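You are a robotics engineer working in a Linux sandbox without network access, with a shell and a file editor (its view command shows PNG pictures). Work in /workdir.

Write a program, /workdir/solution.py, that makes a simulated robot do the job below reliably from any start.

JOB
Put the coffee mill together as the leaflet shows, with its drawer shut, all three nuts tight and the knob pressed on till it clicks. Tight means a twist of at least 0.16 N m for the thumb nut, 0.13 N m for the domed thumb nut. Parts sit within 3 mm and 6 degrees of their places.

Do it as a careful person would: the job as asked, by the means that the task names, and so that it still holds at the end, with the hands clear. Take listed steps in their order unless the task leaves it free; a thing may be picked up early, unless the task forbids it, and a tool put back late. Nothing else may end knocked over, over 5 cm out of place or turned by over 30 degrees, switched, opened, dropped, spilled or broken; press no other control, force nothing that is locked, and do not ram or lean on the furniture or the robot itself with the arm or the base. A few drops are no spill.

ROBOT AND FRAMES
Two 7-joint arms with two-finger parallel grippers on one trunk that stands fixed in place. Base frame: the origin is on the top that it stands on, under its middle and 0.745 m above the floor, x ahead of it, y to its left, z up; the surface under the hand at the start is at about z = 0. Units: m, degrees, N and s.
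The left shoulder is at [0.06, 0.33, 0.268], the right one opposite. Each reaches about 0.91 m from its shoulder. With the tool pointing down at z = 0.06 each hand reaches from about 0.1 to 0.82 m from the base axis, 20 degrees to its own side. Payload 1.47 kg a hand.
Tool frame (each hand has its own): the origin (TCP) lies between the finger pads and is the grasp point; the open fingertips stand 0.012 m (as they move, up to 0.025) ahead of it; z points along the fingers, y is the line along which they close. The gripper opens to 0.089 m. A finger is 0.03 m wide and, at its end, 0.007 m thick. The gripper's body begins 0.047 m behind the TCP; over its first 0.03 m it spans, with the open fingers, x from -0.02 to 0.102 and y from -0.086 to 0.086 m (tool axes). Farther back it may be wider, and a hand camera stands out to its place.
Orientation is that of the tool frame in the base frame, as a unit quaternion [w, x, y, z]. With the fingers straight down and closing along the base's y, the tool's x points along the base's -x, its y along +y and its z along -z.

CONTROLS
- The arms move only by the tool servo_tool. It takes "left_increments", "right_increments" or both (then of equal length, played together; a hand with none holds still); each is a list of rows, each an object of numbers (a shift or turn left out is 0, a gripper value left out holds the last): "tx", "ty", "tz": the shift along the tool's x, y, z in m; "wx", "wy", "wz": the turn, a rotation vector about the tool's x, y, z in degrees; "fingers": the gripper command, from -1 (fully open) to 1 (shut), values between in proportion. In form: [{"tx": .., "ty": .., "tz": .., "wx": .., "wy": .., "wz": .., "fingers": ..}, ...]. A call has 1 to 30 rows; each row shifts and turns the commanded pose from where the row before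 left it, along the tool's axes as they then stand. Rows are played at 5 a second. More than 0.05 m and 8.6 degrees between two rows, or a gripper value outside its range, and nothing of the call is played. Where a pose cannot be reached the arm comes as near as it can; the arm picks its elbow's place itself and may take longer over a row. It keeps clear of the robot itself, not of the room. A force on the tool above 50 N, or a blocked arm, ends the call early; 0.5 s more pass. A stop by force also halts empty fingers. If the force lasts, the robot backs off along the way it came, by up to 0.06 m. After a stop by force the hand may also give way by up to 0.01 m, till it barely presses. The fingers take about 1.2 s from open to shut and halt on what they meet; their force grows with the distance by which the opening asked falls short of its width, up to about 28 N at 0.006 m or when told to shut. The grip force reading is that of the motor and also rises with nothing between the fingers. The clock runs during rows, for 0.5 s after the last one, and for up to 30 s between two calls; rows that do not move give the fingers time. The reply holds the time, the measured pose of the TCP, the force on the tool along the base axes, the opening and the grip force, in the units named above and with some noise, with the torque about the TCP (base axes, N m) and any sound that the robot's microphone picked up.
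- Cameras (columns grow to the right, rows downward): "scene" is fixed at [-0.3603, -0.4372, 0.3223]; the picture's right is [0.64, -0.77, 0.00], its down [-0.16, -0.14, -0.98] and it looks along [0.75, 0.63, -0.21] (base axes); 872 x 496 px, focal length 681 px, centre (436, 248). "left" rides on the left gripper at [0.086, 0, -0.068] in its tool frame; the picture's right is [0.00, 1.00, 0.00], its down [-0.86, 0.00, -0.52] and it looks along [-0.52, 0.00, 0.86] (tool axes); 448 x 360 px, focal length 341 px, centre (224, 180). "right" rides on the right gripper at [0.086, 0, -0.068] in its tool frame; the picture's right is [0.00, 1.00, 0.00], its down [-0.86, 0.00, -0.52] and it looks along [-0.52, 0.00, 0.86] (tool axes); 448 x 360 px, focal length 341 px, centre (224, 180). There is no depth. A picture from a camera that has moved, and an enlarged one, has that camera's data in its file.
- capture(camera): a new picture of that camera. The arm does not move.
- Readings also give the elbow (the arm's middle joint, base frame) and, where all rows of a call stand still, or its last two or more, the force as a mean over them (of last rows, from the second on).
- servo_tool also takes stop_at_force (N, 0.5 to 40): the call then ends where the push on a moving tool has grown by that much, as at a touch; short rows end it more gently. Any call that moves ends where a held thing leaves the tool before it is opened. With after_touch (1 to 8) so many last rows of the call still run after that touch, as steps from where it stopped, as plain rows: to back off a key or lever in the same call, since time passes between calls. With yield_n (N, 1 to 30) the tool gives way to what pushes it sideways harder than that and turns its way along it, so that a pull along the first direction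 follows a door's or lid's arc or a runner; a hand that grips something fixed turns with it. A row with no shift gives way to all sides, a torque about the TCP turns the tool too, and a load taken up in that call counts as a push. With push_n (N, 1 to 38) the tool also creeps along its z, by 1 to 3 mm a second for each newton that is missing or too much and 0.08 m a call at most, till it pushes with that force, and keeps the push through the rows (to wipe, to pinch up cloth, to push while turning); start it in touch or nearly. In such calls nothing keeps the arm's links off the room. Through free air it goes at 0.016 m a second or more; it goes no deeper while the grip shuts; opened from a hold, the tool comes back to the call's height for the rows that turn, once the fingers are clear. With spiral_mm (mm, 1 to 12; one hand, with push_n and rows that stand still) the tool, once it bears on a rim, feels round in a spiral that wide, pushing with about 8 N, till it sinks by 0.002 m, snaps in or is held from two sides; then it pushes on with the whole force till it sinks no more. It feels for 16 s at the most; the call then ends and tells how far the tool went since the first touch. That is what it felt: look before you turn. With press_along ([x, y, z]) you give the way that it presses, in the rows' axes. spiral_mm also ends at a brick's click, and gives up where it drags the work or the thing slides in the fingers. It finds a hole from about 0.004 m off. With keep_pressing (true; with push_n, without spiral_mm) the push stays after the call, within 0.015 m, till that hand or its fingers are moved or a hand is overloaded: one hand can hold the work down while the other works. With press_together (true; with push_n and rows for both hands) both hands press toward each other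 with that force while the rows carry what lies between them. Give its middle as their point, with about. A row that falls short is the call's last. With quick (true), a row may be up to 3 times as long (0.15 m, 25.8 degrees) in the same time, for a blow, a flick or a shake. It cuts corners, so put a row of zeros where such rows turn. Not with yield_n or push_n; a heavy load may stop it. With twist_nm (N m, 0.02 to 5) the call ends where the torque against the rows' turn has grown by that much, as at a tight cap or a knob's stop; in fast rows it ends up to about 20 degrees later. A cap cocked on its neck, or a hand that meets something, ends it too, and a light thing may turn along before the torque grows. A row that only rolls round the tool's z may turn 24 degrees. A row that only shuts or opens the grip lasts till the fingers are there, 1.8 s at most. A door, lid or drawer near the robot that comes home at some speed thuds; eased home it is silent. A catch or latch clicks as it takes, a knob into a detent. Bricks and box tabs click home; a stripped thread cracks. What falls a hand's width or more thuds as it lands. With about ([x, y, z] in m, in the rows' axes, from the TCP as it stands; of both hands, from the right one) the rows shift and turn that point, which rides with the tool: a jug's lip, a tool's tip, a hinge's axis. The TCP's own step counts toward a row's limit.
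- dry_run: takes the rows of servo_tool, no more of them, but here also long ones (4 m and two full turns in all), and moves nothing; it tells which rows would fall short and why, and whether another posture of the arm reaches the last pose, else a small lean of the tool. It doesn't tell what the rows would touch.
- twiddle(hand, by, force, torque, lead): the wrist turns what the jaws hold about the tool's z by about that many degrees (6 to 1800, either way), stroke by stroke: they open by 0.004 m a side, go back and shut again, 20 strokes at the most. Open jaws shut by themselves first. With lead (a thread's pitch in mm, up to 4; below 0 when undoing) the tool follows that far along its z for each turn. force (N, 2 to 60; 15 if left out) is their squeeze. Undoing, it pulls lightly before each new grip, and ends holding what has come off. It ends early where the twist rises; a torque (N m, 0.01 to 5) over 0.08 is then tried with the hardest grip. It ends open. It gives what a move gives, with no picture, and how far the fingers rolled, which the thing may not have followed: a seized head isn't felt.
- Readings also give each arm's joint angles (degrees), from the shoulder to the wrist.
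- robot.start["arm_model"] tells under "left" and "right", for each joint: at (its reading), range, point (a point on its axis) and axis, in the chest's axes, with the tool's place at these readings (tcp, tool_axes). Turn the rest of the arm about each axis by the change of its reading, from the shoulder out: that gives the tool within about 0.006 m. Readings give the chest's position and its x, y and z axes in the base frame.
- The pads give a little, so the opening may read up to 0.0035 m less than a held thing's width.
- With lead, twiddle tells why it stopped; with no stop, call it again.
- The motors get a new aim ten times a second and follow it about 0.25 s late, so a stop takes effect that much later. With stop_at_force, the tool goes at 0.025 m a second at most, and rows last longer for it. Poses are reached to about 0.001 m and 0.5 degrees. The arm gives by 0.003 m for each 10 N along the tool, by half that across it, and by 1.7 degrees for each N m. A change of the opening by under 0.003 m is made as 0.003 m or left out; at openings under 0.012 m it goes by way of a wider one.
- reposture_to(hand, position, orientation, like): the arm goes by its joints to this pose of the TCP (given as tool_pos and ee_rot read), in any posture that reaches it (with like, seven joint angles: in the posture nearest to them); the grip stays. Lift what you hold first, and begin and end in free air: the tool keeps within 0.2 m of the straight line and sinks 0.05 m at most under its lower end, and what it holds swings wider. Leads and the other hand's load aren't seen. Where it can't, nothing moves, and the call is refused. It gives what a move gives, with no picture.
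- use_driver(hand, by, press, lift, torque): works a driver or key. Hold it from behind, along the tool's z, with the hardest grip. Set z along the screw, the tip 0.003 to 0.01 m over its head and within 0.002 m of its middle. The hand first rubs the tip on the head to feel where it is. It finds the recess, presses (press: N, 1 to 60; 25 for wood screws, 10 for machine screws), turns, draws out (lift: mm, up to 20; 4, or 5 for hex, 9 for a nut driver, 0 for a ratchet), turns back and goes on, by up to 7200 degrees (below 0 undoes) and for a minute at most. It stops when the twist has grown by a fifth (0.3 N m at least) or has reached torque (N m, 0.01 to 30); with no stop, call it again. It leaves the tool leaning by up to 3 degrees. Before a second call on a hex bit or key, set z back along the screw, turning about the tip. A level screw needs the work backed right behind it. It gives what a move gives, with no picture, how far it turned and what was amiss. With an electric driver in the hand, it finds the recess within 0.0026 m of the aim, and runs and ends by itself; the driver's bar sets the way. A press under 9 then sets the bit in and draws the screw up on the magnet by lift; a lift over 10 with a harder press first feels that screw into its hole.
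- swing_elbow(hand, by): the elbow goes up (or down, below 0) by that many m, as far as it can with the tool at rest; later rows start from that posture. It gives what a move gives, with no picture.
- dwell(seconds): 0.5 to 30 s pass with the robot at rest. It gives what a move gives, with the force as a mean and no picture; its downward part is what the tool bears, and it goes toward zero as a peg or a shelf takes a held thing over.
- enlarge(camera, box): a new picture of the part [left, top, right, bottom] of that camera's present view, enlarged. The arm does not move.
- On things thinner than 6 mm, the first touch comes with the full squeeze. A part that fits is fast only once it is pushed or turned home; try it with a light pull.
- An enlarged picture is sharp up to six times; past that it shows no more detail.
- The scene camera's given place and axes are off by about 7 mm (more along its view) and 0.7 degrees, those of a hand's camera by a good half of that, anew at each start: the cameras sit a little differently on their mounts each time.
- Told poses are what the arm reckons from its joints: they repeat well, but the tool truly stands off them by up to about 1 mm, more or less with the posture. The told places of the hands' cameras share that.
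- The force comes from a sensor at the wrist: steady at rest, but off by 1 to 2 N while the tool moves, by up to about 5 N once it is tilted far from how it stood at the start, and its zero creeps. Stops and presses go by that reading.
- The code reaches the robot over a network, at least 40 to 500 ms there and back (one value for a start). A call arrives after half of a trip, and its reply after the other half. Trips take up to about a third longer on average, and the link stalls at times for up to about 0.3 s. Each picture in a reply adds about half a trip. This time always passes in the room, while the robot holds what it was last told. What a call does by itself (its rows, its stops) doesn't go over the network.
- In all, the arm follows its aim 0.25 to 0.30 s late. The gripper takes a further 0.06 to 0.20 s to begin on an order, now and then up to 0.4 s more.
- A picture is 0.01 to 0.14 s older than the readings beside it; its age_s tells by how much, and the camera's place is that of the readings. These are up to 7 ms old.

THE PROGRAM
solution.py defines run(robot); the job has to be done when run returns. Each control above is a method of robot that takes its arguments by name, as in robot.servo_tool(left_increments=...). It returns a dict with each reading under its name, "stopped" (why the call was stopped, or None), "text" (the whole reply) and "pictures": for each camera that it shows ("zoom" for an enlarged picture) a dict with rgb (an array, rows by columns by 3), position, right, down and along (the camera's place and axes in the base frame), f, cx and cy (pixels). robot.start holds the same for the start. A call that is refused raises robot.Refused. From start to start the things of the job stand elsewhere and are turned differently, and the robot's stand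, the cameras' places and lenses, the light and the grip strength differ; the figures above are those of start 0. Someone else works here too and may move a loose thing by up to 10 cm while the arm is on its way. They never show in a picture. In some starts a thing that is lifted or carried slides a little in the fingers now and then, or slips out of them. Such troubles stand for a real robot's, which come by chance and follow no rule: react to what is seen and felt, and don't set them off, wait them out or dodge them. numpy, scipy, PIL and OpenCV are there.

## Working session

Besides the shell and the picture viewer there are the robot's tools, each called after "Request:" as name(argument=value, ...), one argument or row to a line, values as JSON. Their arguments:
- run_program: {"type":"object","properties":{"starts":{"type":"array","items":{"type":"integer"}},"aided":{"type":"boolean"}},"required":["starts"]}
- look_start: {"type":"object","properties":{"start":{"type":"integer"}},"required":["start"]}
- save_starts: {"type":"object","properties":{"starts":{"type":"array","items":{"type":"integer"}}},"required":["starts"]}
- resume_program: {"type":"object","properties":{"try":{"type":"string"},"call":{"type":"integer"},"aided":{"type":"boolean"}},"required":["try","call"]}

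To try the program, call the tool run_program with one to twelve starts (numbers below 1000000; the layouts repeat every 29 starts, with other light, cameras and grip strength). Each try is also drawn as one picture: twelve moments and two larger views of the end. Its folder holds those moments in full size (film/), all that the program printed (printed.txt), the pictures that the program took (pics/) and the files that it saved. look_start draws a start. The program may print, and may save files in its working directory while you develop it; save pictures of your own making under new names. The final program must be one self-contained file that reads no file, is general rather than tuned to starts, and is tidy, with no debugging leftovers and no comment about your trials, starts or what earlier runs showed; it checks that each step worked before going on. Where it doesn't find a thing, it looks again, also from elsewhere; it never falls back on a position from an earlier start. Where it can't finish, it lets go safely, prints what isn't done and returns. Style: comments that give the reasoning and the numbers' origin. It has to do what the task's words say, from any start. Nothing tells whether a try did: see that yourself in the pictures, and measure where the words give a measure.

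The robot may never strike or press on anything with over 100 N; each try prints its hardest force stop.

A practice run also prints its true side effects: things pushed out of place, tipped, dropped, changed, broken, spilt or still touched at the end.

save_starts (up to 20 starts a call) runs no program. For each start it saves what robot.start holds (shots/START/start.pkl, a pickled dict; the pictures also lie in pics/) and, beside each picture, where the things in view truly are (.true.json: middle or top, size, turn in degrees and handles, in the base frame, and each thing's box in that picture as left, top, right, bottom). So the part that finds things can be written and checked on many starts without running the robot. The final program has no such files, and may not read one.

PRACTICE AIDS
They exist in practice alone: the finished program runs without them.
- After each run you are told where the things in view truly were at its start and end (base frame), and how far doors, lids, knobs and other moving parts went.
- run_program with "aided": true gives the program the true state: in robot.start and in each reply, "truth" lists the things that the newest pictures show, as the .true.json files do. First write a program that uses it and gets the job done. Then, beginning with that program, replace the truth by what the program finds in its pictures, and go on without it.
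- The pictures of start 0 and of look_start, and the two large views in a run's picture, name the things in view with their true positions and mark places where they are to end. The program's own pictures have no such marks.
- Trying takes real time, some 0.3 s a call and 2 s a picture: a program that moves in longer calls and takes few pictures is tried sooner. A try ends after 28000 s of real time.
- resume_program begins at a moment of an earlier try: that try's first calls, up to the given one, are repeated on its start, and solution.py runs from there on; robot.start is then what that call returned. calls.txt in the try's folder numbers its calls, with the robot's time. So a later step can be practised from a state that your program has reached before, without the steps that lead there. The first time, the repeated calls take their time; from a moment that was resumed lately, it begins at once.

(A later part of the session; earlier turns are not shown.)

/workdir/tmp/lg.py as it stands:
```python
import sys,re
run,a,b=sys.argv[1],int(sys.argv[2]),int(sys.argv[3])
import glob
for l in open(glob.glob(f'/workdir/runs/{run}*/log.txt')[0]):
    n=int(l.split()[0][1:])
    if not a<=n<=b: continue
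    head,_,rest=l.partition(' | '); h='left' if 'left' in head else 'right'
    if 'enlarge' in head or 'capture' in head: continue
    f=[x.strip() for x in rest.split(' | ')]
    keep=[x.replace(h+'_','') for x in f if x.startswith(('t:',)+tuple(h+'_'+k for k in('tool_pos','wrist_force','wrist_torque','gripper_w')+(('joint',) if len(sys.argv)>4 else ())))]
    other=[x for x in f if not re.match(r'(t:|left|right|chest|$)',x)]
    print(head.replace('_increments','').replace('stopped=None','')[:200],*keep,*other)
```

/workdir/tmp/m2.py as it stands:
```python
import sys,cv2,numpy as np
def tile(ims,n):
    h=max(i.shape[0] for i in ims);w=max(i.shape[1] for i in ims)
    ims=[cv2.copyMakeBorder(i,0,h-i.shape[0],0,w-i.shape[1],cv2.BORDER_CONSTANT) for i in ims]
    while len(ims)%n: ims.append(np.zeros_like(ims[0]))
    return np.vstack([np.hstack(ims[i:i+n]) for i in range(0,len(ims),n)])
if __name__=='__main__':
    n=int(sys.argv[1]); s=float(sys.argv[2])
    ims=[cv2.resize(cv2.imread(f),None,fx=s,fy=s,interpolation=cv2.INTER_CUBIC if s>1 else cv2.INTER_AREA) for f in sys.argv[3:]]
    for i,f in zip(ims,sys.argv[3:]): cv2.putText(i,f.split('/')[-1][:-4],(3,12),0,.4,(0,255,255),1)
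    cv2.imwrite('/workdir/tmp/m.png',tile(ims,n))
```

```bash
cd /workdir && cat runs/023_start7/printed.txt | cut -c1-230 | tail -150
```

```text
#817 before pick 0.8 [-0.2  0.2  0.1] 0.0 [v98]
#825 gripped False 14.0 13.8 [ 0.5  0.2 -0.2] 
#826 in hand 0.78 [0.  0.4 0.4] [-0.8  0.5 -0.9] [v99]
#830 in hand 0.73 [ 1.6 -0.1  0. ] [ 1.4 -0.   1.6] [v100]
#844 case 0.68 [0.2 0.  0.1] -0.09 [v101]
#844 base 0.83 [-0.  -0.   0.1] [v102]
#845 in hand 0.76 [ 0.2 -0.2 -0.3] [-0.1  0.1 -0.2] [v103]
#851 in hand 0.7 [ 0.4  0.1 -0.7] [-0.7  2.   0.4] [v104]
#856 fed True [ 0.2 -0.3  2.2] 
#857 in hand 0.71 [-0.3  0.1  0.1] [ 0.1 -1.7  0.5] [v105]
#858 spiral stopped in row 10 (right hand): it sank and bears again, or is held from two sides; the commanded pose is now the measured one [-0.  -2.9 -1.8] [0.8 0.7 0.3] 
#871 case 0.69 [-0.   0.2 -0.4] 0.09 [v106]
#871 inspect half lid 0.77 [-0.3 -2.9  1. ] 0.1 [('case', [340, 90, 71], -90.0), ('lid', [319, 90, 129], 90.0), ('lid', [378, 87, 129], -91.0)] [v107]
#878 case 0.72 [-0.4 -0.1 -0. ] 0.02 [v108]
#878 inspect half lid 0.79 [-0.4 -2.9  0.7] 0.0 [('case', [340, 90, 71], -90.0), ('lid', [319, 90, 129], 90.0), ('lid', [378, 87, 129], -91.0)] [v109]
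the half lid doesn't sit right: trying again
#878 to seat half lid 0.7 tilt 0 
#878 plan half lid right 0.7 tilt 0 grip [33.  -0.  38.9] 14 
#887 before pick 0.73 [ 0.   0.1 -0.3] 0.0 [v110]
#895 gripped False 14.0 13.8 [0.4 0.1 0.1] 
#896 in hand 0.77 [ 0.3  0.  -0.5] [1.5 0.3 1.1] [v111]
#900 in hand 0.76 [0.6 0.  0.3] [-0.6 -0.2 -0.4] [v112]
#912 case 0.7 [ 0.5 -0.1  0.1] 0.01 [v113]
#912 base 0.88 [-0.1 -0.1  0.2] [v114]
#913 in hand 0.75 [ 0.1 -0.1  0.1] [-0.5 -0.3 -0.3] [v115]
#919 in hand 0.72 [ 0.4 -0.  -0.2] [-0.1 -0.7 -0.2] [v116]
#923 fed True [ 0.  -0.3  7.4] 
#924 in hand 0.73 [ 0.8  0.  -0.3] [-0.3 -0.6 -0.2] [v117]
#925 spiral stopped in row 10 (right hand): it sank and bears again, or is held from two sides; the commanded pose is now the measured one [-1.  -2.9 -1.3] [0.7 0.  0.9] 
#938 case 0.7 [ 0.2 -0.  -0.3] -0.1 [v118]
#938 inspect half lid 0.71 [-1.2 -2.2  0.3] 0.7 [('case', [340, 90, 71], -90.0), ('lid', [319, 90, 129], 90.0), ('lid', [377, 87, 129], -90.0)] [v119]
#945 case 0.73 [-0.3  0.4  0.1] -0.36 [v120]
#945 inspect half lid 0.75 [-1.1 -2.5  0.4] 0.9 [('case', [340, 90, 71], -90.0), ('lid', [319, 90, 129], 90.0), ('lid', [377, 87, 129], -90.0)] [v121]
the half lid doesn't sit right: trying again
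#945 to seat half lid 0.7 tilt 0 
#945 plan half lid right 0.7 tilt 0 grip [33.  -0.  38.9] 14 
#954 before pick 0.7 [ 0.   0.4 -0. ] 0.0 [v122]
#962 gripped False 14.0 13.8 [ 0.6  0.3 -0.2] 
#963 in hand 0.78 [ 0.3 -0.1 -0.4] [1.2 0.1 0.8] [v123]
#967 in hand 0.76 [0.4 0.2 0.4] [-0.4 -0.  -0.2] [v124]
#979 case 0.69 [ 0.2 -0.2 -0. ] 0.44 [v125]
#979 base 0.81 [ 0.  -0.   0.2] [v126]
#980 in hand 0.76 [ 0.8 -0.1  1. ] [-0.4  0.5  3. ] [v127]
#986 in hand 0.7 [-0.3  0.1 -0.8] [ 0.  -0.6 -0.3] [v128]
#987 fed True [-0.   0.2  6.4] 
#988 in hand 0.73 [-0.1  0.  -0.7] [-0.3  0.1 -0.6] [v129]
#989 spiral stopped in row 10 (right hand): it sank and bears again, or is held from two sides; the commanded pose is now the measured one [ 1.5 -2.3 -3.6] [0.1 0.6 0.9] 
#1002 case 0.7 [-0.1  0.1 -0.2] -0.03 [v130]
#1002 inspect half lid 0.3 [ 0.5 -1.4 -3. ] 5.1 [('case', [340, 90, 71], -90.0), ('lid', [319, 90, 129], 90.0), ('lid', [377, 87, 129], -91.0)] [v131]
#1009 case 0.72 [-0.6 -0.1 -0.1] 0.29 [v132]
#1009 inspect half lid 0.8 [-0.5 -2.7  0.5] 0.2 [('case', [340, 90, 71], -90.0), ('lid', [319, 90, 129], 90.0), ('lid', [377, 87, 129], -91.0)] [v133]
the half lid doesn't sit right: trying again
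#1009 to seat half lid 0.7 tilt 0 
#1009 plan half lid right 0.7 tilt 0 grip [33.  -0.  38.9] 14 
#1018 before pick 0.78 [ 0.8 -0.2  0.9] 1.6 [v134]
#1024 gripped False 14.0 13.8 [0.2 0.4 0.2] 
#1025 in hand 0.76 [-0.2  0.   0.3] [ 0.7 -0.3  0.4] [v135]
#1029 in hand 0.77 [ 0.5 -0.1  0.4] [-0.7 -0.1 -0.3] [v136]
#1041 case 0.71 [ 0.8 -0.1  0.1] -0.26 [v137]
#1041 base 0.85 [-0.1  0.   0.2] [v138]
#1042 in hand 0.77 [ 0.4 -0.1  0.1] [-0.7 -0.4 -0.4] [v139]
#1048 in hand 0.7 [ 0.2 -0.1 -0. ] [ 0.  -1.2 -0.2] [v140]
#1053 fed True [0.4 0.5 7.5] 
#1054 in hand 0.65 [ 0.3  0.1 -0.6] [0.1 1.5 0.1] [v141]
#1055 spiral stopped in row 10 (right hand): it sank and bears again, or is held from two sides; the commanded pose is now the measured one [-0.7 -1.5  0.8] [ 0.6 -0.1  1.3] 
#1068 case 0.71 [ 0.2  0.1 -0.1] 0.03 [v142]
#1068 inspect half lid 0.73 [-0.7 -1.4  0.8] 0.9 [('case', [340, 90, 71], -90.0), ('lid', [319, 90, 129], 90.0), ('lid', [377, 89, 129], -90.0)] [v143]
=== saved s8 at call 1069  t=1684.5 cpu=53
real 1551 True
#1069 to seat notched wheel 3.1 tilt 0 
#1069 plan notched wheel left 3.1 tilt 1 grip [-0.   0.  26.8] 14 
#1081 before pick 0.81 [-1.  -0.7  0.9] 0.0 [v144]
#1089 gripped False 33.6 33.2 [ 0.6 -0.1 -0.3] 
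#1090 in hand 0.91 [-0.5 -0.4  0.4] [-0.1  0.   0. ] [v145]
#1096 in hand 0.9 [0.6 0.3 0.7] [ 0.2  0.1 -0.1] [v146]
#1106 case 0.79 [-0.3  0.2  0.5] 0.03 [v147]
#1106 base 0.62 [-0.3 -0.2 -0.2] [v148]
#1107 in hand 0.9 [0.7 0.4 0.8] [ 0.3  0.2 -0. ] [v149]
#1110 in hand 0.89 [0.7 0.4 0.6] [ 0.2  0.1 -0.1] [v150]
#1115 fed True [0.5 0.3 0.7] 
#1127 case 0.8 [-0.1 -0.   0.3] -0.06 [v151]
#1127 inspect notched wheel 0.88 [0.2 0.  0. ] 0.0 [('case', [340, 90, 71], -90.0), ('wheel', [348, 90, 136], 54.0)] [v152]
=== saved s9 at call 1128  t=1763.0 cpu=61
real 1621 True
#1133 square [(86, 0.68), (86, 0.68), (86, 0.68), (86, 0.68), (86, 0.69), (89, 0.67), (8, 0.62), (32, 0.49), (55, 0.47)] [v153]
#1133 to seat crank 2.0 tilt 0 
#1133 plan crank right 2.0 tilt 1 grip [29.  -0.  28.8] 14 
#1144 before pick 0.7 [-0.3  0.4  0.5] 0.0 [v154]
#1152 gripped False 12.0 11.6 [0.8 0.7 0. ] 
#1153 in hand 0.69 [-0.2  0.5 -0. ] [-0.8 -0.5  0.8] [v155]
#1159 in hand 0.52 [-0.1 -0.1  0.6] [-0.   1.1 -0.6] [v156]
#1160 in hand 0.59 [-1.2 -0.4  5.7] [ 0.5 -4.1 -0.7] [v157]
#1172 case 0.64 [ 0.6 -0.3 -0.2] -0.11 [v158]
#1172 base 0.62 [-0.2  0.2  0.2] [v159]
#1173 in hand 0.55 [ 0.3 -0.2  0.1] [-0.2  0.2  0.1] [v160]
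#1179 in hand 0.57 [ 0.  -0.1  0.4] [0.5 0.4 0.2] [v161]
#1184 fed True [-0.7  0.1 -0.9] 
#1196 case 0.69 [-0.4  0.1 -0.5] 0.15 [v162]
#1196 inspect crank 0.58 [ 2.  -0.1 -1.4] 6.3 [('case', [340, 90, 71], -90.0), ('crank', [388, 87, 149], -3.0), ('knob', [248, -275, 14], -143.0), ('board', [350, -130, 9], -90.0)] [v163]
#1202 case 0.75 [-0.6 -0.5  0.1] 0.14 [v164]
#1202 inspect crank 0.65 [ 1.8 -0.1 -4.1] 8.9 [('case', [340, 90, 71], -90.0), ('crank', [388, 87, 149], -3.0), ('knob', [248, -275, 14], -143.0), ('board', [350, -130, 9], -90.0)] [v165]
the crank doesn't sit right: trying again
#1206 square [(1, 0.67), (3, 0.67), (9, 0.67), (27, 0.63), (38, 0.63), (43, 0.63), (59, 0.63), (70, 0.65), (83, 0.67)] [v166]
#1206 to seat crank 3.5 tilt 0 
#1206 plan crank right 3.5 tilt 9 grip [29.  -0.  28.8] 14 
#1215 before pick 0.63 [ 1.1 -0.4  0.9] 8.2 [v167]
#1223 gripped False 12.0 11.6 [0.8 0.5 0. ] 
#1224 in hand 0.66 [ 0.2 -0.   0.3] [ 0.8 -0.1 -0.1] [v168]
#1228 in hand 0.69 [-0.6  0.2  0.3] [ 0.3 -0.1  0.3] [v169]
#1238 case 0.64 [ 0.6  0.5 -0. ] -0.36 [v170]
#1238 base 0.59 [-0.5 -0.3  0.2] [v171]
#1239 in hand 0.7 [-0.1 -0.2  0.3] [ 0.5 -0.2 -0.1] [v172]
#1243 in hand 0.69 [ 0.  -0.2 -0.1] [ 0.5 -0.1 -0.1] [v173]
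#1248 fed True [-0.2 -0.2  1.6] 
#1260 case 0.67 [ 0.2 -0.1  0.2] 0.12 [v174]
#1260 inspect crank 0.51 [ 0.5 -0.  -1.4] 4.5 [('case', [340, 90, 71], -90.0), ('crank', [388, 86, 150], -6.0), ('knob', [248, -275, 14], -143.0), ('board', [350, -130, 9], -90.0)] [v175]
=== saved s10 at call 1261  t=1920.9 cpu=72
real 1761 True
#1261 to seat domed nut 2.8 tilt 0 
#1261 plan domed nut right 2.8 tilt 1 grip [-10.    0.   27.4] 14 
#1272 before pick 0.86 [ 0.6 -0.3  0.6] 0.0 [v176]
#1280 gripped False 22.1 21.2 [0.8 0.4 0.6] 
#1281 in hand 0.91 [-0.1 -0.1 -0.1] [ 0.1  0.3 -0. ] [v177]
#1285 in hand 0.87 [-0.3  0.7  0. ] [ 1.1  0.5 -0. ] [v178]
#1295 case 0.73 [-0.7  0.6 -0.6] -0.06 [v179]
#1295 base 0.68 [ 0.9 -0.3  0.4] [v180]
#1296 in hand 0.89 [-0.4  0.6  0.6] [ 0.8  0.5 -0.1] [v181]
#1302 in hand 0.87 [-0.2  0.7  0.1] [ 1.5  0.7 -0. ] [v182]
#1307 fed True [-0.6  0.3  1.5] 
#1309 holding [(np.float64(4.4), -90, 'right'), (np.float64(5.0), -60, 'right'), (np.float64(7.3), -30, 'right'), (np.float64(5.6), 210, 'right'), (np.float64(inf), 240, 'right'), (np.float64(inf), 30, 'left'), (np.float64(6.2), 6
#1315 crank turned -84.06 stopped in row 12 (left hand): the force on the tool changed by as much as was asked; the commanded pose now lies on the row's line, as far along as the tool got [('case', [340, 90, 71], -90.0), ('crank',
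#1327 case 0.75 [-0.4 -0.7  0.5] 0.18 [v183]
#1327 inspect crank 0.28 [-0.4  1.   3. ] 7.9 [('case', [340, 90, 71], -90.0), ('crank', [360, 53, 150], -71.0), ('knob', [248, -275, 14], -143.0), ('board', [350, -130, 9], -90.0)] [v184]
#1334 case 0.8 [-0.2  0.3 -0.2] 0.03 [v185]
#1334 inspect crank 0.32 [-0.1  0.3  4.2] 6.2 [('case', [340, 90, 71], -90.0), ('crank', [360, 53, 150], -71.0), ('knob', [248, -275, 14], -143.0), ('board', [350, -130, 9], -90.0)] [v186]
the crank doesn't sit right: trying again
Traceback (most recent call last):
  File "solution.py", line 8, in run
    ok=b.fit_part(part); save(b,f's{i}'); print('real',round(time.time()-t0),ok)
  File "/workdir/src/h_job.py", line 343, in fit_part
    self.inspect(part, self.finishes[part.shape](part) if part.shape in self.finishes else hand)
                       ~~~~~~~~~~~~~~~~~~~~~~~~~^^^^^^
  File "/workdir/src/h_job.py", line 259, in tighten_dome
    now = heading((inv(self.scene.case.pose) @ self.crank.pose)[:, 0])
                   ~~~~~~~~~~~~~~~~~~~~~~~~~~^~~~~~~~~~~~~~~~~
ValueError: matmul: Input operand 1 does not have enough dimensions (has 0, gufunc core with signature (n?,k),(k,m?)->(n?,m?) requires 1)
```

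```bash
cd /workdir && ls tmp | head -80; ls runs; ls tmp/*leaf* 2>/dev/null; python3 tmp/lg.py 023 1307 1316
```

```text
M7.pkl
__pycache__
b1.py
bare.py
cal1.py
cal2.py
cal3.py
cases.pkl
col.py
drv1.py
f1.py
f2.py
fd.py
fd2.py
fd3.py
lab.py
labels.pkl
lg.py
m.png
m1.png
m2.py
mk7.py
mont.py
mount3.pkl
mounts.pkl
o0
o0.txt
o1
o1.txt
parts1.py
parts2.py
patch.py
pl.py
pl2.py
pl3.py
rect.py
s1.py
src_ctx5a
t1.py
t2.py
t3.py
t4.py
t5.py
t6.py
t7.py
t8.py
t9.py
tab.py
003_start11
004_start11
005_start3
006_start1
007_start3
008_start3
009_start0
009_start2
010_start1
010_start14
010_start19
010_start23
010_start25
010_start26
010_start27
010_start9
011_start0
012_start0
013_start7
014_start7
015_start7
016_start7
017_start7
018_start7
019_start7
020_start7
021_start7
022_start7
023_start7
#1307 servo_tool {'right': '4 rows', 'stop_at_force': 5.0} stopped=stopped in row 4 (right hand): the force on the tool changed by as much as was asked; the commanded pose now lies on the row's line,  t: 1978.8 tool_pos: [0.3563, 0.0982, 0.1887] wrist_force: [1.4, 0.9, 0.5] wrist_torque: [-0.05, 0.19, 0.04] gripper_width: 0.0221 stopped in row 4 (right hand): the force on the tool changed by as much as was asked; the commanded pose now lies on the row's line, as far along as the tool got
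#1308 servo_tool {'right': '1 rows'}  t: 1980.1 tool_pos: [0.3569, 0.0975, 0.1889] wrist_force: [1.0, 0.5, 0.1] wrist_torque: [-0.09, 0.18, 0.03] gripper_width: 0.0361
#1309 servo_tool {'right': '6 rows'}  t: 1982.1 tool_pos: [0.356, 0.0982, 0.2337] wrist_force: [0.5, 0.2, 0.2] wrist_torque: [-0.04, 0.09, 0.02] gripper_width: 0.0361
#1310 reposture_to {'hand': 'right', 'position': [0.3197249206176262, -0.4498729437700869, 0.329913406274587], 'like': [-24.783422476088674, -37.814875929947405, -9.744064068934708e-05, 133.2085247427 t: 1986.3 tool_pos: [0.319, -0.4502, 0.3302] wrist_force: [0.8, 0.4, 0.4] wrist_torque: [-0.08, 0.14, 0.02] gripper_width: 0.0361
#1311 servo_tool {'left': '1 rows'}  t: 1987.8 tool_pos: [0.3198, 0.45, 0.3303] wrist_force: [0.6, -0.4, -0.4] wrist_torque: [0.09, 0.13, 0.03] gripper_width: 0.0196
#1312 reposture_to {'hand': 'left', 'position': [0.39572552407871475, 0.08750175935344146, 0.21431304459614345], 'like': [34.054035361268376, -7.553679062843212, 0.005619576715763925, 127.077231059536 t: 1992.0 tool_pos: [0.396, 0.0869, 0.2147] wrist_force: [0.4, 0.1, -0.3] wrist_torque: [0.02, 0.1, 0.01] gripper_width: 0.0196
#1313 servo_tool {'left': '10 rows', 'stop_at_force': 5.0}  t: 1994.7 tool_pos: [0.3927, 0.0874, 0.1697] wrist_force: [0.1, 0.0, -0.3] wrist_torque: [0.03, 0.05, 0.02] gripper_width: 0.0196
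#1314 servo_tool {'left': '1 rows'}  t: 1996.1 tool_pos: [0.3925, 0.0872, 0.1694] wrist_force: [0.1, -0.4, -0.2] wrist_torque: [0.05, 0.06, 0.02] gripper_width: 0.0136
#1315 servo_tool {'left': '14 rows', 'stop_at_force': 8.0} stopped=stopped in row 12 (left hand): the force on the tool changed by as much as was asked; the commanded pose now lies on the row's line,  t: 1999.5 tool_pos: [0.3616, 0.0514, 0.1747] wrist_force: [0.1, -0.5, 0.5] wrist_torque: [0.02, 0.1, 0.04] gripper_width: 0.014 stopped in row 12 (left hand): the force on the tool changed by as much as was asked; the commanded pose now lies on the row's line, as far along as the tool got
#1316 servo_tool {'left': '1 rows'}  t: 2000.7 tool_pos: [0.3618, 0.0516, 0.1746] wrist_force: [0.3, -0.1, -0.2] wrist_torque: [0.02, 0.08, 0.03] gripper_width: 0.02
```

```bash
cd /workdir && ls runs/006_start1/pics runs/005_start3/pics runs/004_start11/pics 2>/dev/null| head -60; ls runs/023_start7 | head -20; ls runs/023_start7/film
```

```text
runs/004_start11/pics:
000_left.json
000_left.png
000_right.json
000_right.png
000_scene.json
000_scene.png
005_left.json
005_left.png
006_zoom.json
006_zoom.png
008_left.json
008_left.png
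009_zoom.json
009_zoom.png
012_left.json
012_left.png
013_zoom.json
013_zoom.png
015_left.json
015_left.png
016_zoom.json
016_zoom.png
019_left.json
019_left.png
020_zoom.json
020_zoom.png
022_left.json
022_left.png
023_zoom.json
023_zoom.png
026_left.json
026_left.png
027_zoom.json
027_zoom.png
029_left.json
029_left.png
030_zoom.json
030_zoom.png
033_left.json
033_left.png
034_zoom.json
034_zoom.png

runs/005_start3/pics:
000_left.json
000_left.png
000_right.json
000_right.png
000_scene.json
000_scene.png
003_left.json
003_left.png
004_zoom.json
004_zoom.png
007_left.json
007_left.png
008_zoom.json
008_zoom.png
010_left.json
calls.txt
film
film.png
log.txt
pics
printed.txt
solution.py
state_s0.pkl
state_s1.pkl
state_s10.pkl
state_s2.pkl
state_s3.pkl
state_s4.pkl
state_s5.pkl
state_s6.pkl
state_s7.pkl
state_s8.pkl
state_s9.pkl
v1.jpg
v10.jpg
00_256s.png
01_302s.png
02_374s.png
03_441s.png
04_545s.png
05_638s.png
06_789s.png
07_940s.png
08_1196s.png
09_1411s.png
10_1736s.png
11_2016s.png
```

View /workdir/start0/pics/000_scene.png

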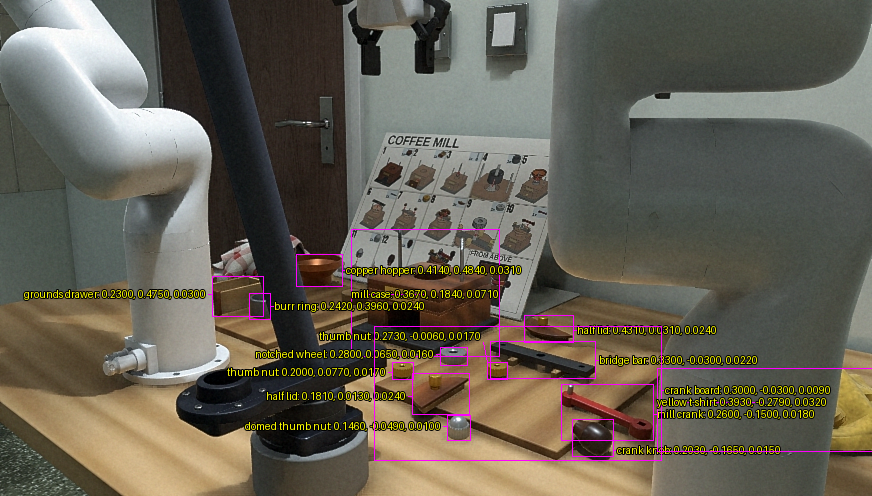

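```bash
cd /workdir && ls runs/004_start11/pics | tail -30; python3 tmp/m2.py 3 1 runs/004_start11/pics/0{23,27,30,34}_zoom.png runs/004_start11/pics/0{05,33}_left.png
```

```text
009_zoom.json
009_zoom.png
012_left.json
012_left.png
013_zoom.json
013_zoom.png
015_left.json
015_left.png
016_zoom.json
016_zoom.png
019_left.json
019_left.png
020_zoom.json
020_zoom.png
022_left.json
022_left.png
023_zoom.json
023_zoom.png
026_left.json
026_left.png
027_zoom.json
027_zoom.png
029_left.json
029_left.png
030_zoom.json
030_zoom.png
033_left.json
033_left.png
034_zoom.json
034_zoom.png
```

View /workdir/tmp/m.png

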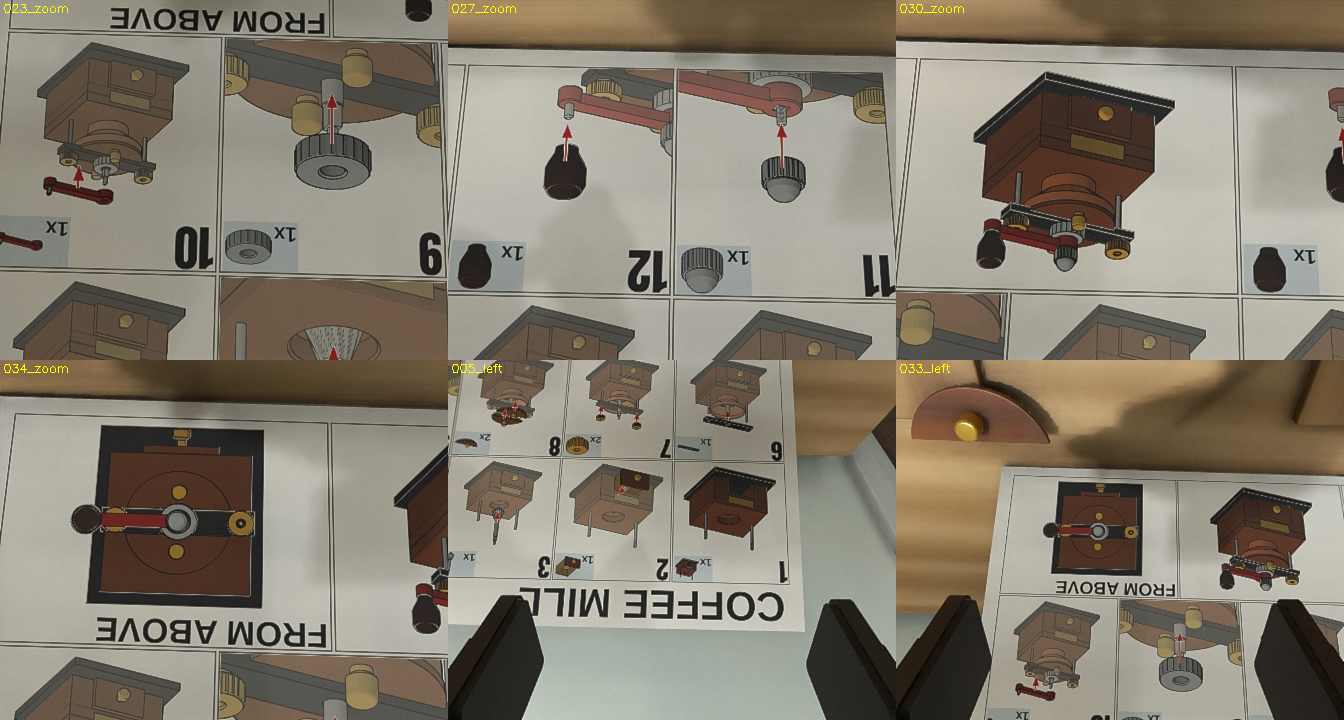

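```bash
cd /workdir && grep -n "twiddle\|before turning\|inspect thumb\|inspect bridge\|inspect hopper" runs/023_start7/printed.txt | cut -c1-520; grep -h "twiddle" runs/02[0-2]*/printed.txt | cut -c1-400; free -m
```

```text
60:#414 inspect hopper 0.86 [-0.2 -0.8 -0.1] 0.0 [('case', [340, 90, 71], -90.0), ('hopper', [348, 89, 101], -140.0), ('board', [350, 310, 13], -90.0)] [v36]
75:#480 inspect bridge bar 0.81 [ 0.5 -0.1 -0.1] 0.1 [('case', [340, 90, 71], -90.0), ('bar', [349, 90, 126], -90.0)] [v45]
91:#539 before turning 0.89 [ 0.5 -0.6  6.2] 0.0 [v54]
92:#546 twiddle None [-0.7 -0.5 -1.8] -59 36.1 [0.3 0.1 0.2] ['t: 789.3', 'fingers rolled: 720.0', 'strokes: 5'] [('case', [340, 90, 71], -90.0), ('nut', [399, -15, 17], -62.0), ('nut', [347, 35, 141], 13.0)] 
93:#547 twiddle None [-1.2 -0.6 -4.2] -59 36.1 [0.5 0.  0.2] ['t: 841.0', 'fingers rolled: 720.0', 'strokes: 6'] [('case', [340, 90, 71], -90.0), ('nut', [399, -15, 17], -62.0), ('nut', [347, 35, 139], 13.0)] 
94:#548 twiddle None [-1.4 -0.4 -6.2] -59 36.1 [0.8 0.1 0.2] ['t: 892.5', 'fingers rolled: 720.0', 'strokes: 6'] [('case', [340, 90, 71], -90.0), ('nut', [399, -15, 17], -62.0), ('nut', [347, 35, 137], 13.0)] 
95:#549 twiddle the twist at the wrist rose to the torque asked for [-1.4  0.1 -6.5] 8 36.3 [ 0.6  0.2 -0.1] ['t: 918.5', 'fingers rolled: 142.0', 'strokes: 4', 'stopped: the twist at the wrist rose to the torque asked for'] [('case', [340, 90, 71], -90.0), ('nut', [399, -15, 17], -62.0), ('nut', [347, 35, 137], -142.0)] 
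97:#560 inspect thumb nut 0.85 [-0.1 -0.1 -0.4] 0.0 [('case', [340, 90, 71], -90.0), ('nut', [347, 35, 137], -142.0)] [v56]
111:#618 before turning 0.89 [ 0.3 -0.3  6. ] 0.0 [v64]
112:#625 twiddle None [ 0.1 -0.4 -1.5] -59 35.7 [ 0.1  0.4 -0.2] ['t: 1053.9', 'fingers rolled: 720.0', 'strokes: 5'] [('case', [340, 90, 71], -90.0), ('nut', [348, 145, 141], 75.0), ('nut', [347, 35, 137], -142.0)] 
113:#626 twiddle None [-0.  -0.1 -4.7] -59 35.7 [0.4 0.4 0. ] ['t: 1104.5', 'fingers rolled: 720.0', 'strokes: 6'] [('case', [340, 90, 71], -90.0), ('nut', [348, 145, 139], 76.0), ('nut', [347, 35, 137], -142.0)] 
114:#627 twiddle it turns too hard, or the strokes slip, at about 0.19 N m [-0.4 -0.2 -5.4] -157 35.7 [0.2 0.7 0. ] ['t: 1135.0', 'fingers rolled: 238.0', 'strokes: 4', 'stopped: it turns too hard, or the strokes slip, at about 0.19 N m'] [('case', [340, 90, 71], -90.0), ('nut', [348, 145, 138], 127.0), ('nut', [347, 35, 137], -142.0)] 
116:#638 inspect thumb nut 0.83 [-0.1 -2.4  1.4] 0.0 [('case', [340, 90, 71], -90.0), ('nut', [348, 145, 138], 127.0), ('nut', [347, 35, 137], -142.0)] [v66]
118:#644 inspect thumb nut 0.87 [0.  0.1 1.2] 0.0 [('case', [340, 90, 71], -90.0), ('nut', [348, 145, 138], 127.0), ('nut', [347, 35, 137], -142.0)] [v68]
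#306 twiddle None [-0.7 -0.   8.4] -30 35.7 [0.1 0.  0.3] ['t: 456.7', 'fingers rolled: 360.0', 'strokes: '] 
#308 twiddle None [-1.1 -0.   7.1] -30 35.7 [0.1 0.3 0.3] ['t: 483.9', 'fingers rolled: 360.0', 'strokes: '] 
#310 twiddle None [-0.8 -0.3  6.7] -30 35.7 [0.2 0.  0.2] ['t: 511.2', 'fingers rolled: 360.0', 'strokes: '] 
#312 twiddle None [-0.9 -0.7  5.6] -30 35.7 [0.3 0.3 0.1] ['t: 538.4', 'fingers rolled: 360.0', 'strokes: '] 
#314 twiddle None [-0.8 -0.3  4.7] -30 35.7 [0.2 0.3 0.2] ['t: 566.1', 'fingers rolled: 360.0', 'strokes: '] 
#316 twiddle None [-0.8 -0.6  3.4] -30 35.7 [0.3 0.  0.2] ['t: 593.6', 'fingers rolled: 360.0', 'strokes: '] 
               total        used        free      shared  buff/cache   available
Mem:            3984         314        3723          13         141        3670
Swap:              0           0           0
```

```bash
cd /workdir && cp -r src tmp/src_ctx6a && cat > solution.py <<'EOF'
import time,os
def run(robot):
    t=time.time()
    while time.time()-t<75 and not os.path.exists('/workdir/tmp/go'): time.sleep(1)
    print(time.time()-t, robot.servo_tool(left_increments=[{}])['t'])
EOF
rm -f tmp/go
```

```text
(no output)
```

Request:
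resume_program(
  try="019_start7",
  call=164,
  aided=true,
)

```text
start 7: the program ran to its end; ended at 289 s after 1 calls; force stops 0; side effects: none; picture: runs/024_start7/film.png
truly, at the start (base frame, m): mill case middle [0.34, 0.09, 0.071], turned -90.0 degrees; grounds drawer middle [0.248, 0.364, 0.03], turned 59.0 degrees; burr spindle middle [0.493, 0.181, 0.056], turned 179.0 degrees; burr ring middle [0.366, 0.261, 0.024], turned -124.0 degrees; copper hopper middle [0.425, 0.365, 0.031], turned -90.0 degrees; bridge bar middle [0.38, -0.13, 0.022], turned -90.0 degrees; half lid middle [0.451, -0.068, 0.024], turned -90.0 degrees; half lid middle [0.533, -0.121, 0.014], turned 39.0 degrees; notched wheel middle [0.308, -0.045, 0.016], turned -90.0 degrees; mill crank middle [0.335, -0.127, 0.022], turned 78.0 degrees; thumb nut middle [0.399, -0.015, 0.017], turned -62.0 degrees; thumb nut middle [0.201, -0.135, 0.007], turned -46.0 degrees; crank knob middle [0.248, -0.275, 0.014], turned -143.0 degrees; domed thumb nut middle [0.498, -0.201, 0.01], turned 137.0 degrees; crank board middle [0.35, -0.13, 0.009], turned -90.0 degrees; mill leaflet middle [0.633, 0.223, 0.133], turned -90.0 degrees
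truly, at the end (base frame, m): mill case middle [0.34, 0.09, 0.071], turned -90.0 degrees; grounds drawer middle [0.248, 0.364, 0.03], turned 59.0 degrees; burr spindle middle [0.493, 0.181, 0.056], turned 179.0 degrees; burr ring middle [0.366, 0.261, 0.024], turned -124.0 degrees; copper hopper middle [0.425, 0.365, 0.031], turned -90.0 degrees; bridge bar middle [0.38, -0.13, 0.022], turned -90.0 degrees; half lid middle [0.533, -0.121, 0.014], turned 39.0 degrees; notched wheel middle [0.308, -0.045, 0.016], turned -90.0 degrees; mill crank middle [0.335, -0.127, 0.022], turned 78.0 degrees; thumb nut middle [0.201, -0.135, 0.007], turned -46.0 degrees; crank knob middle [0.248, -0.275, 0.014], turned -143.0 degrees; hopper board middle [0.35, 0.31, 0.013], turned -90.0 degrees; red-checked towel middle [0.47, 0.536, 0.026], its own corners [[0.455, 0.516, 0.001], [0.572, 0.499, 0.007], [0.446, 0.493, 0.049], [0.338, 0.504, 0.009]], 16% lying open; yellow t-shirt middle [0.443, -0.378, 0.032], its own corners (two of the hem, then the upper outer ends) [[0.364, -0.383, 0.001], [0.436, -0.375, 0.001], [0.492, -0.477, 0.001], [0.388, -0.302, 0.001]], the middle of its top edge [0.527, -0.401, 0.005], 20% lying open; mill leaflet middle [0.633, 0.223, 0.133], turned -90.0 degrees
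75.01711678504944 288.4
```

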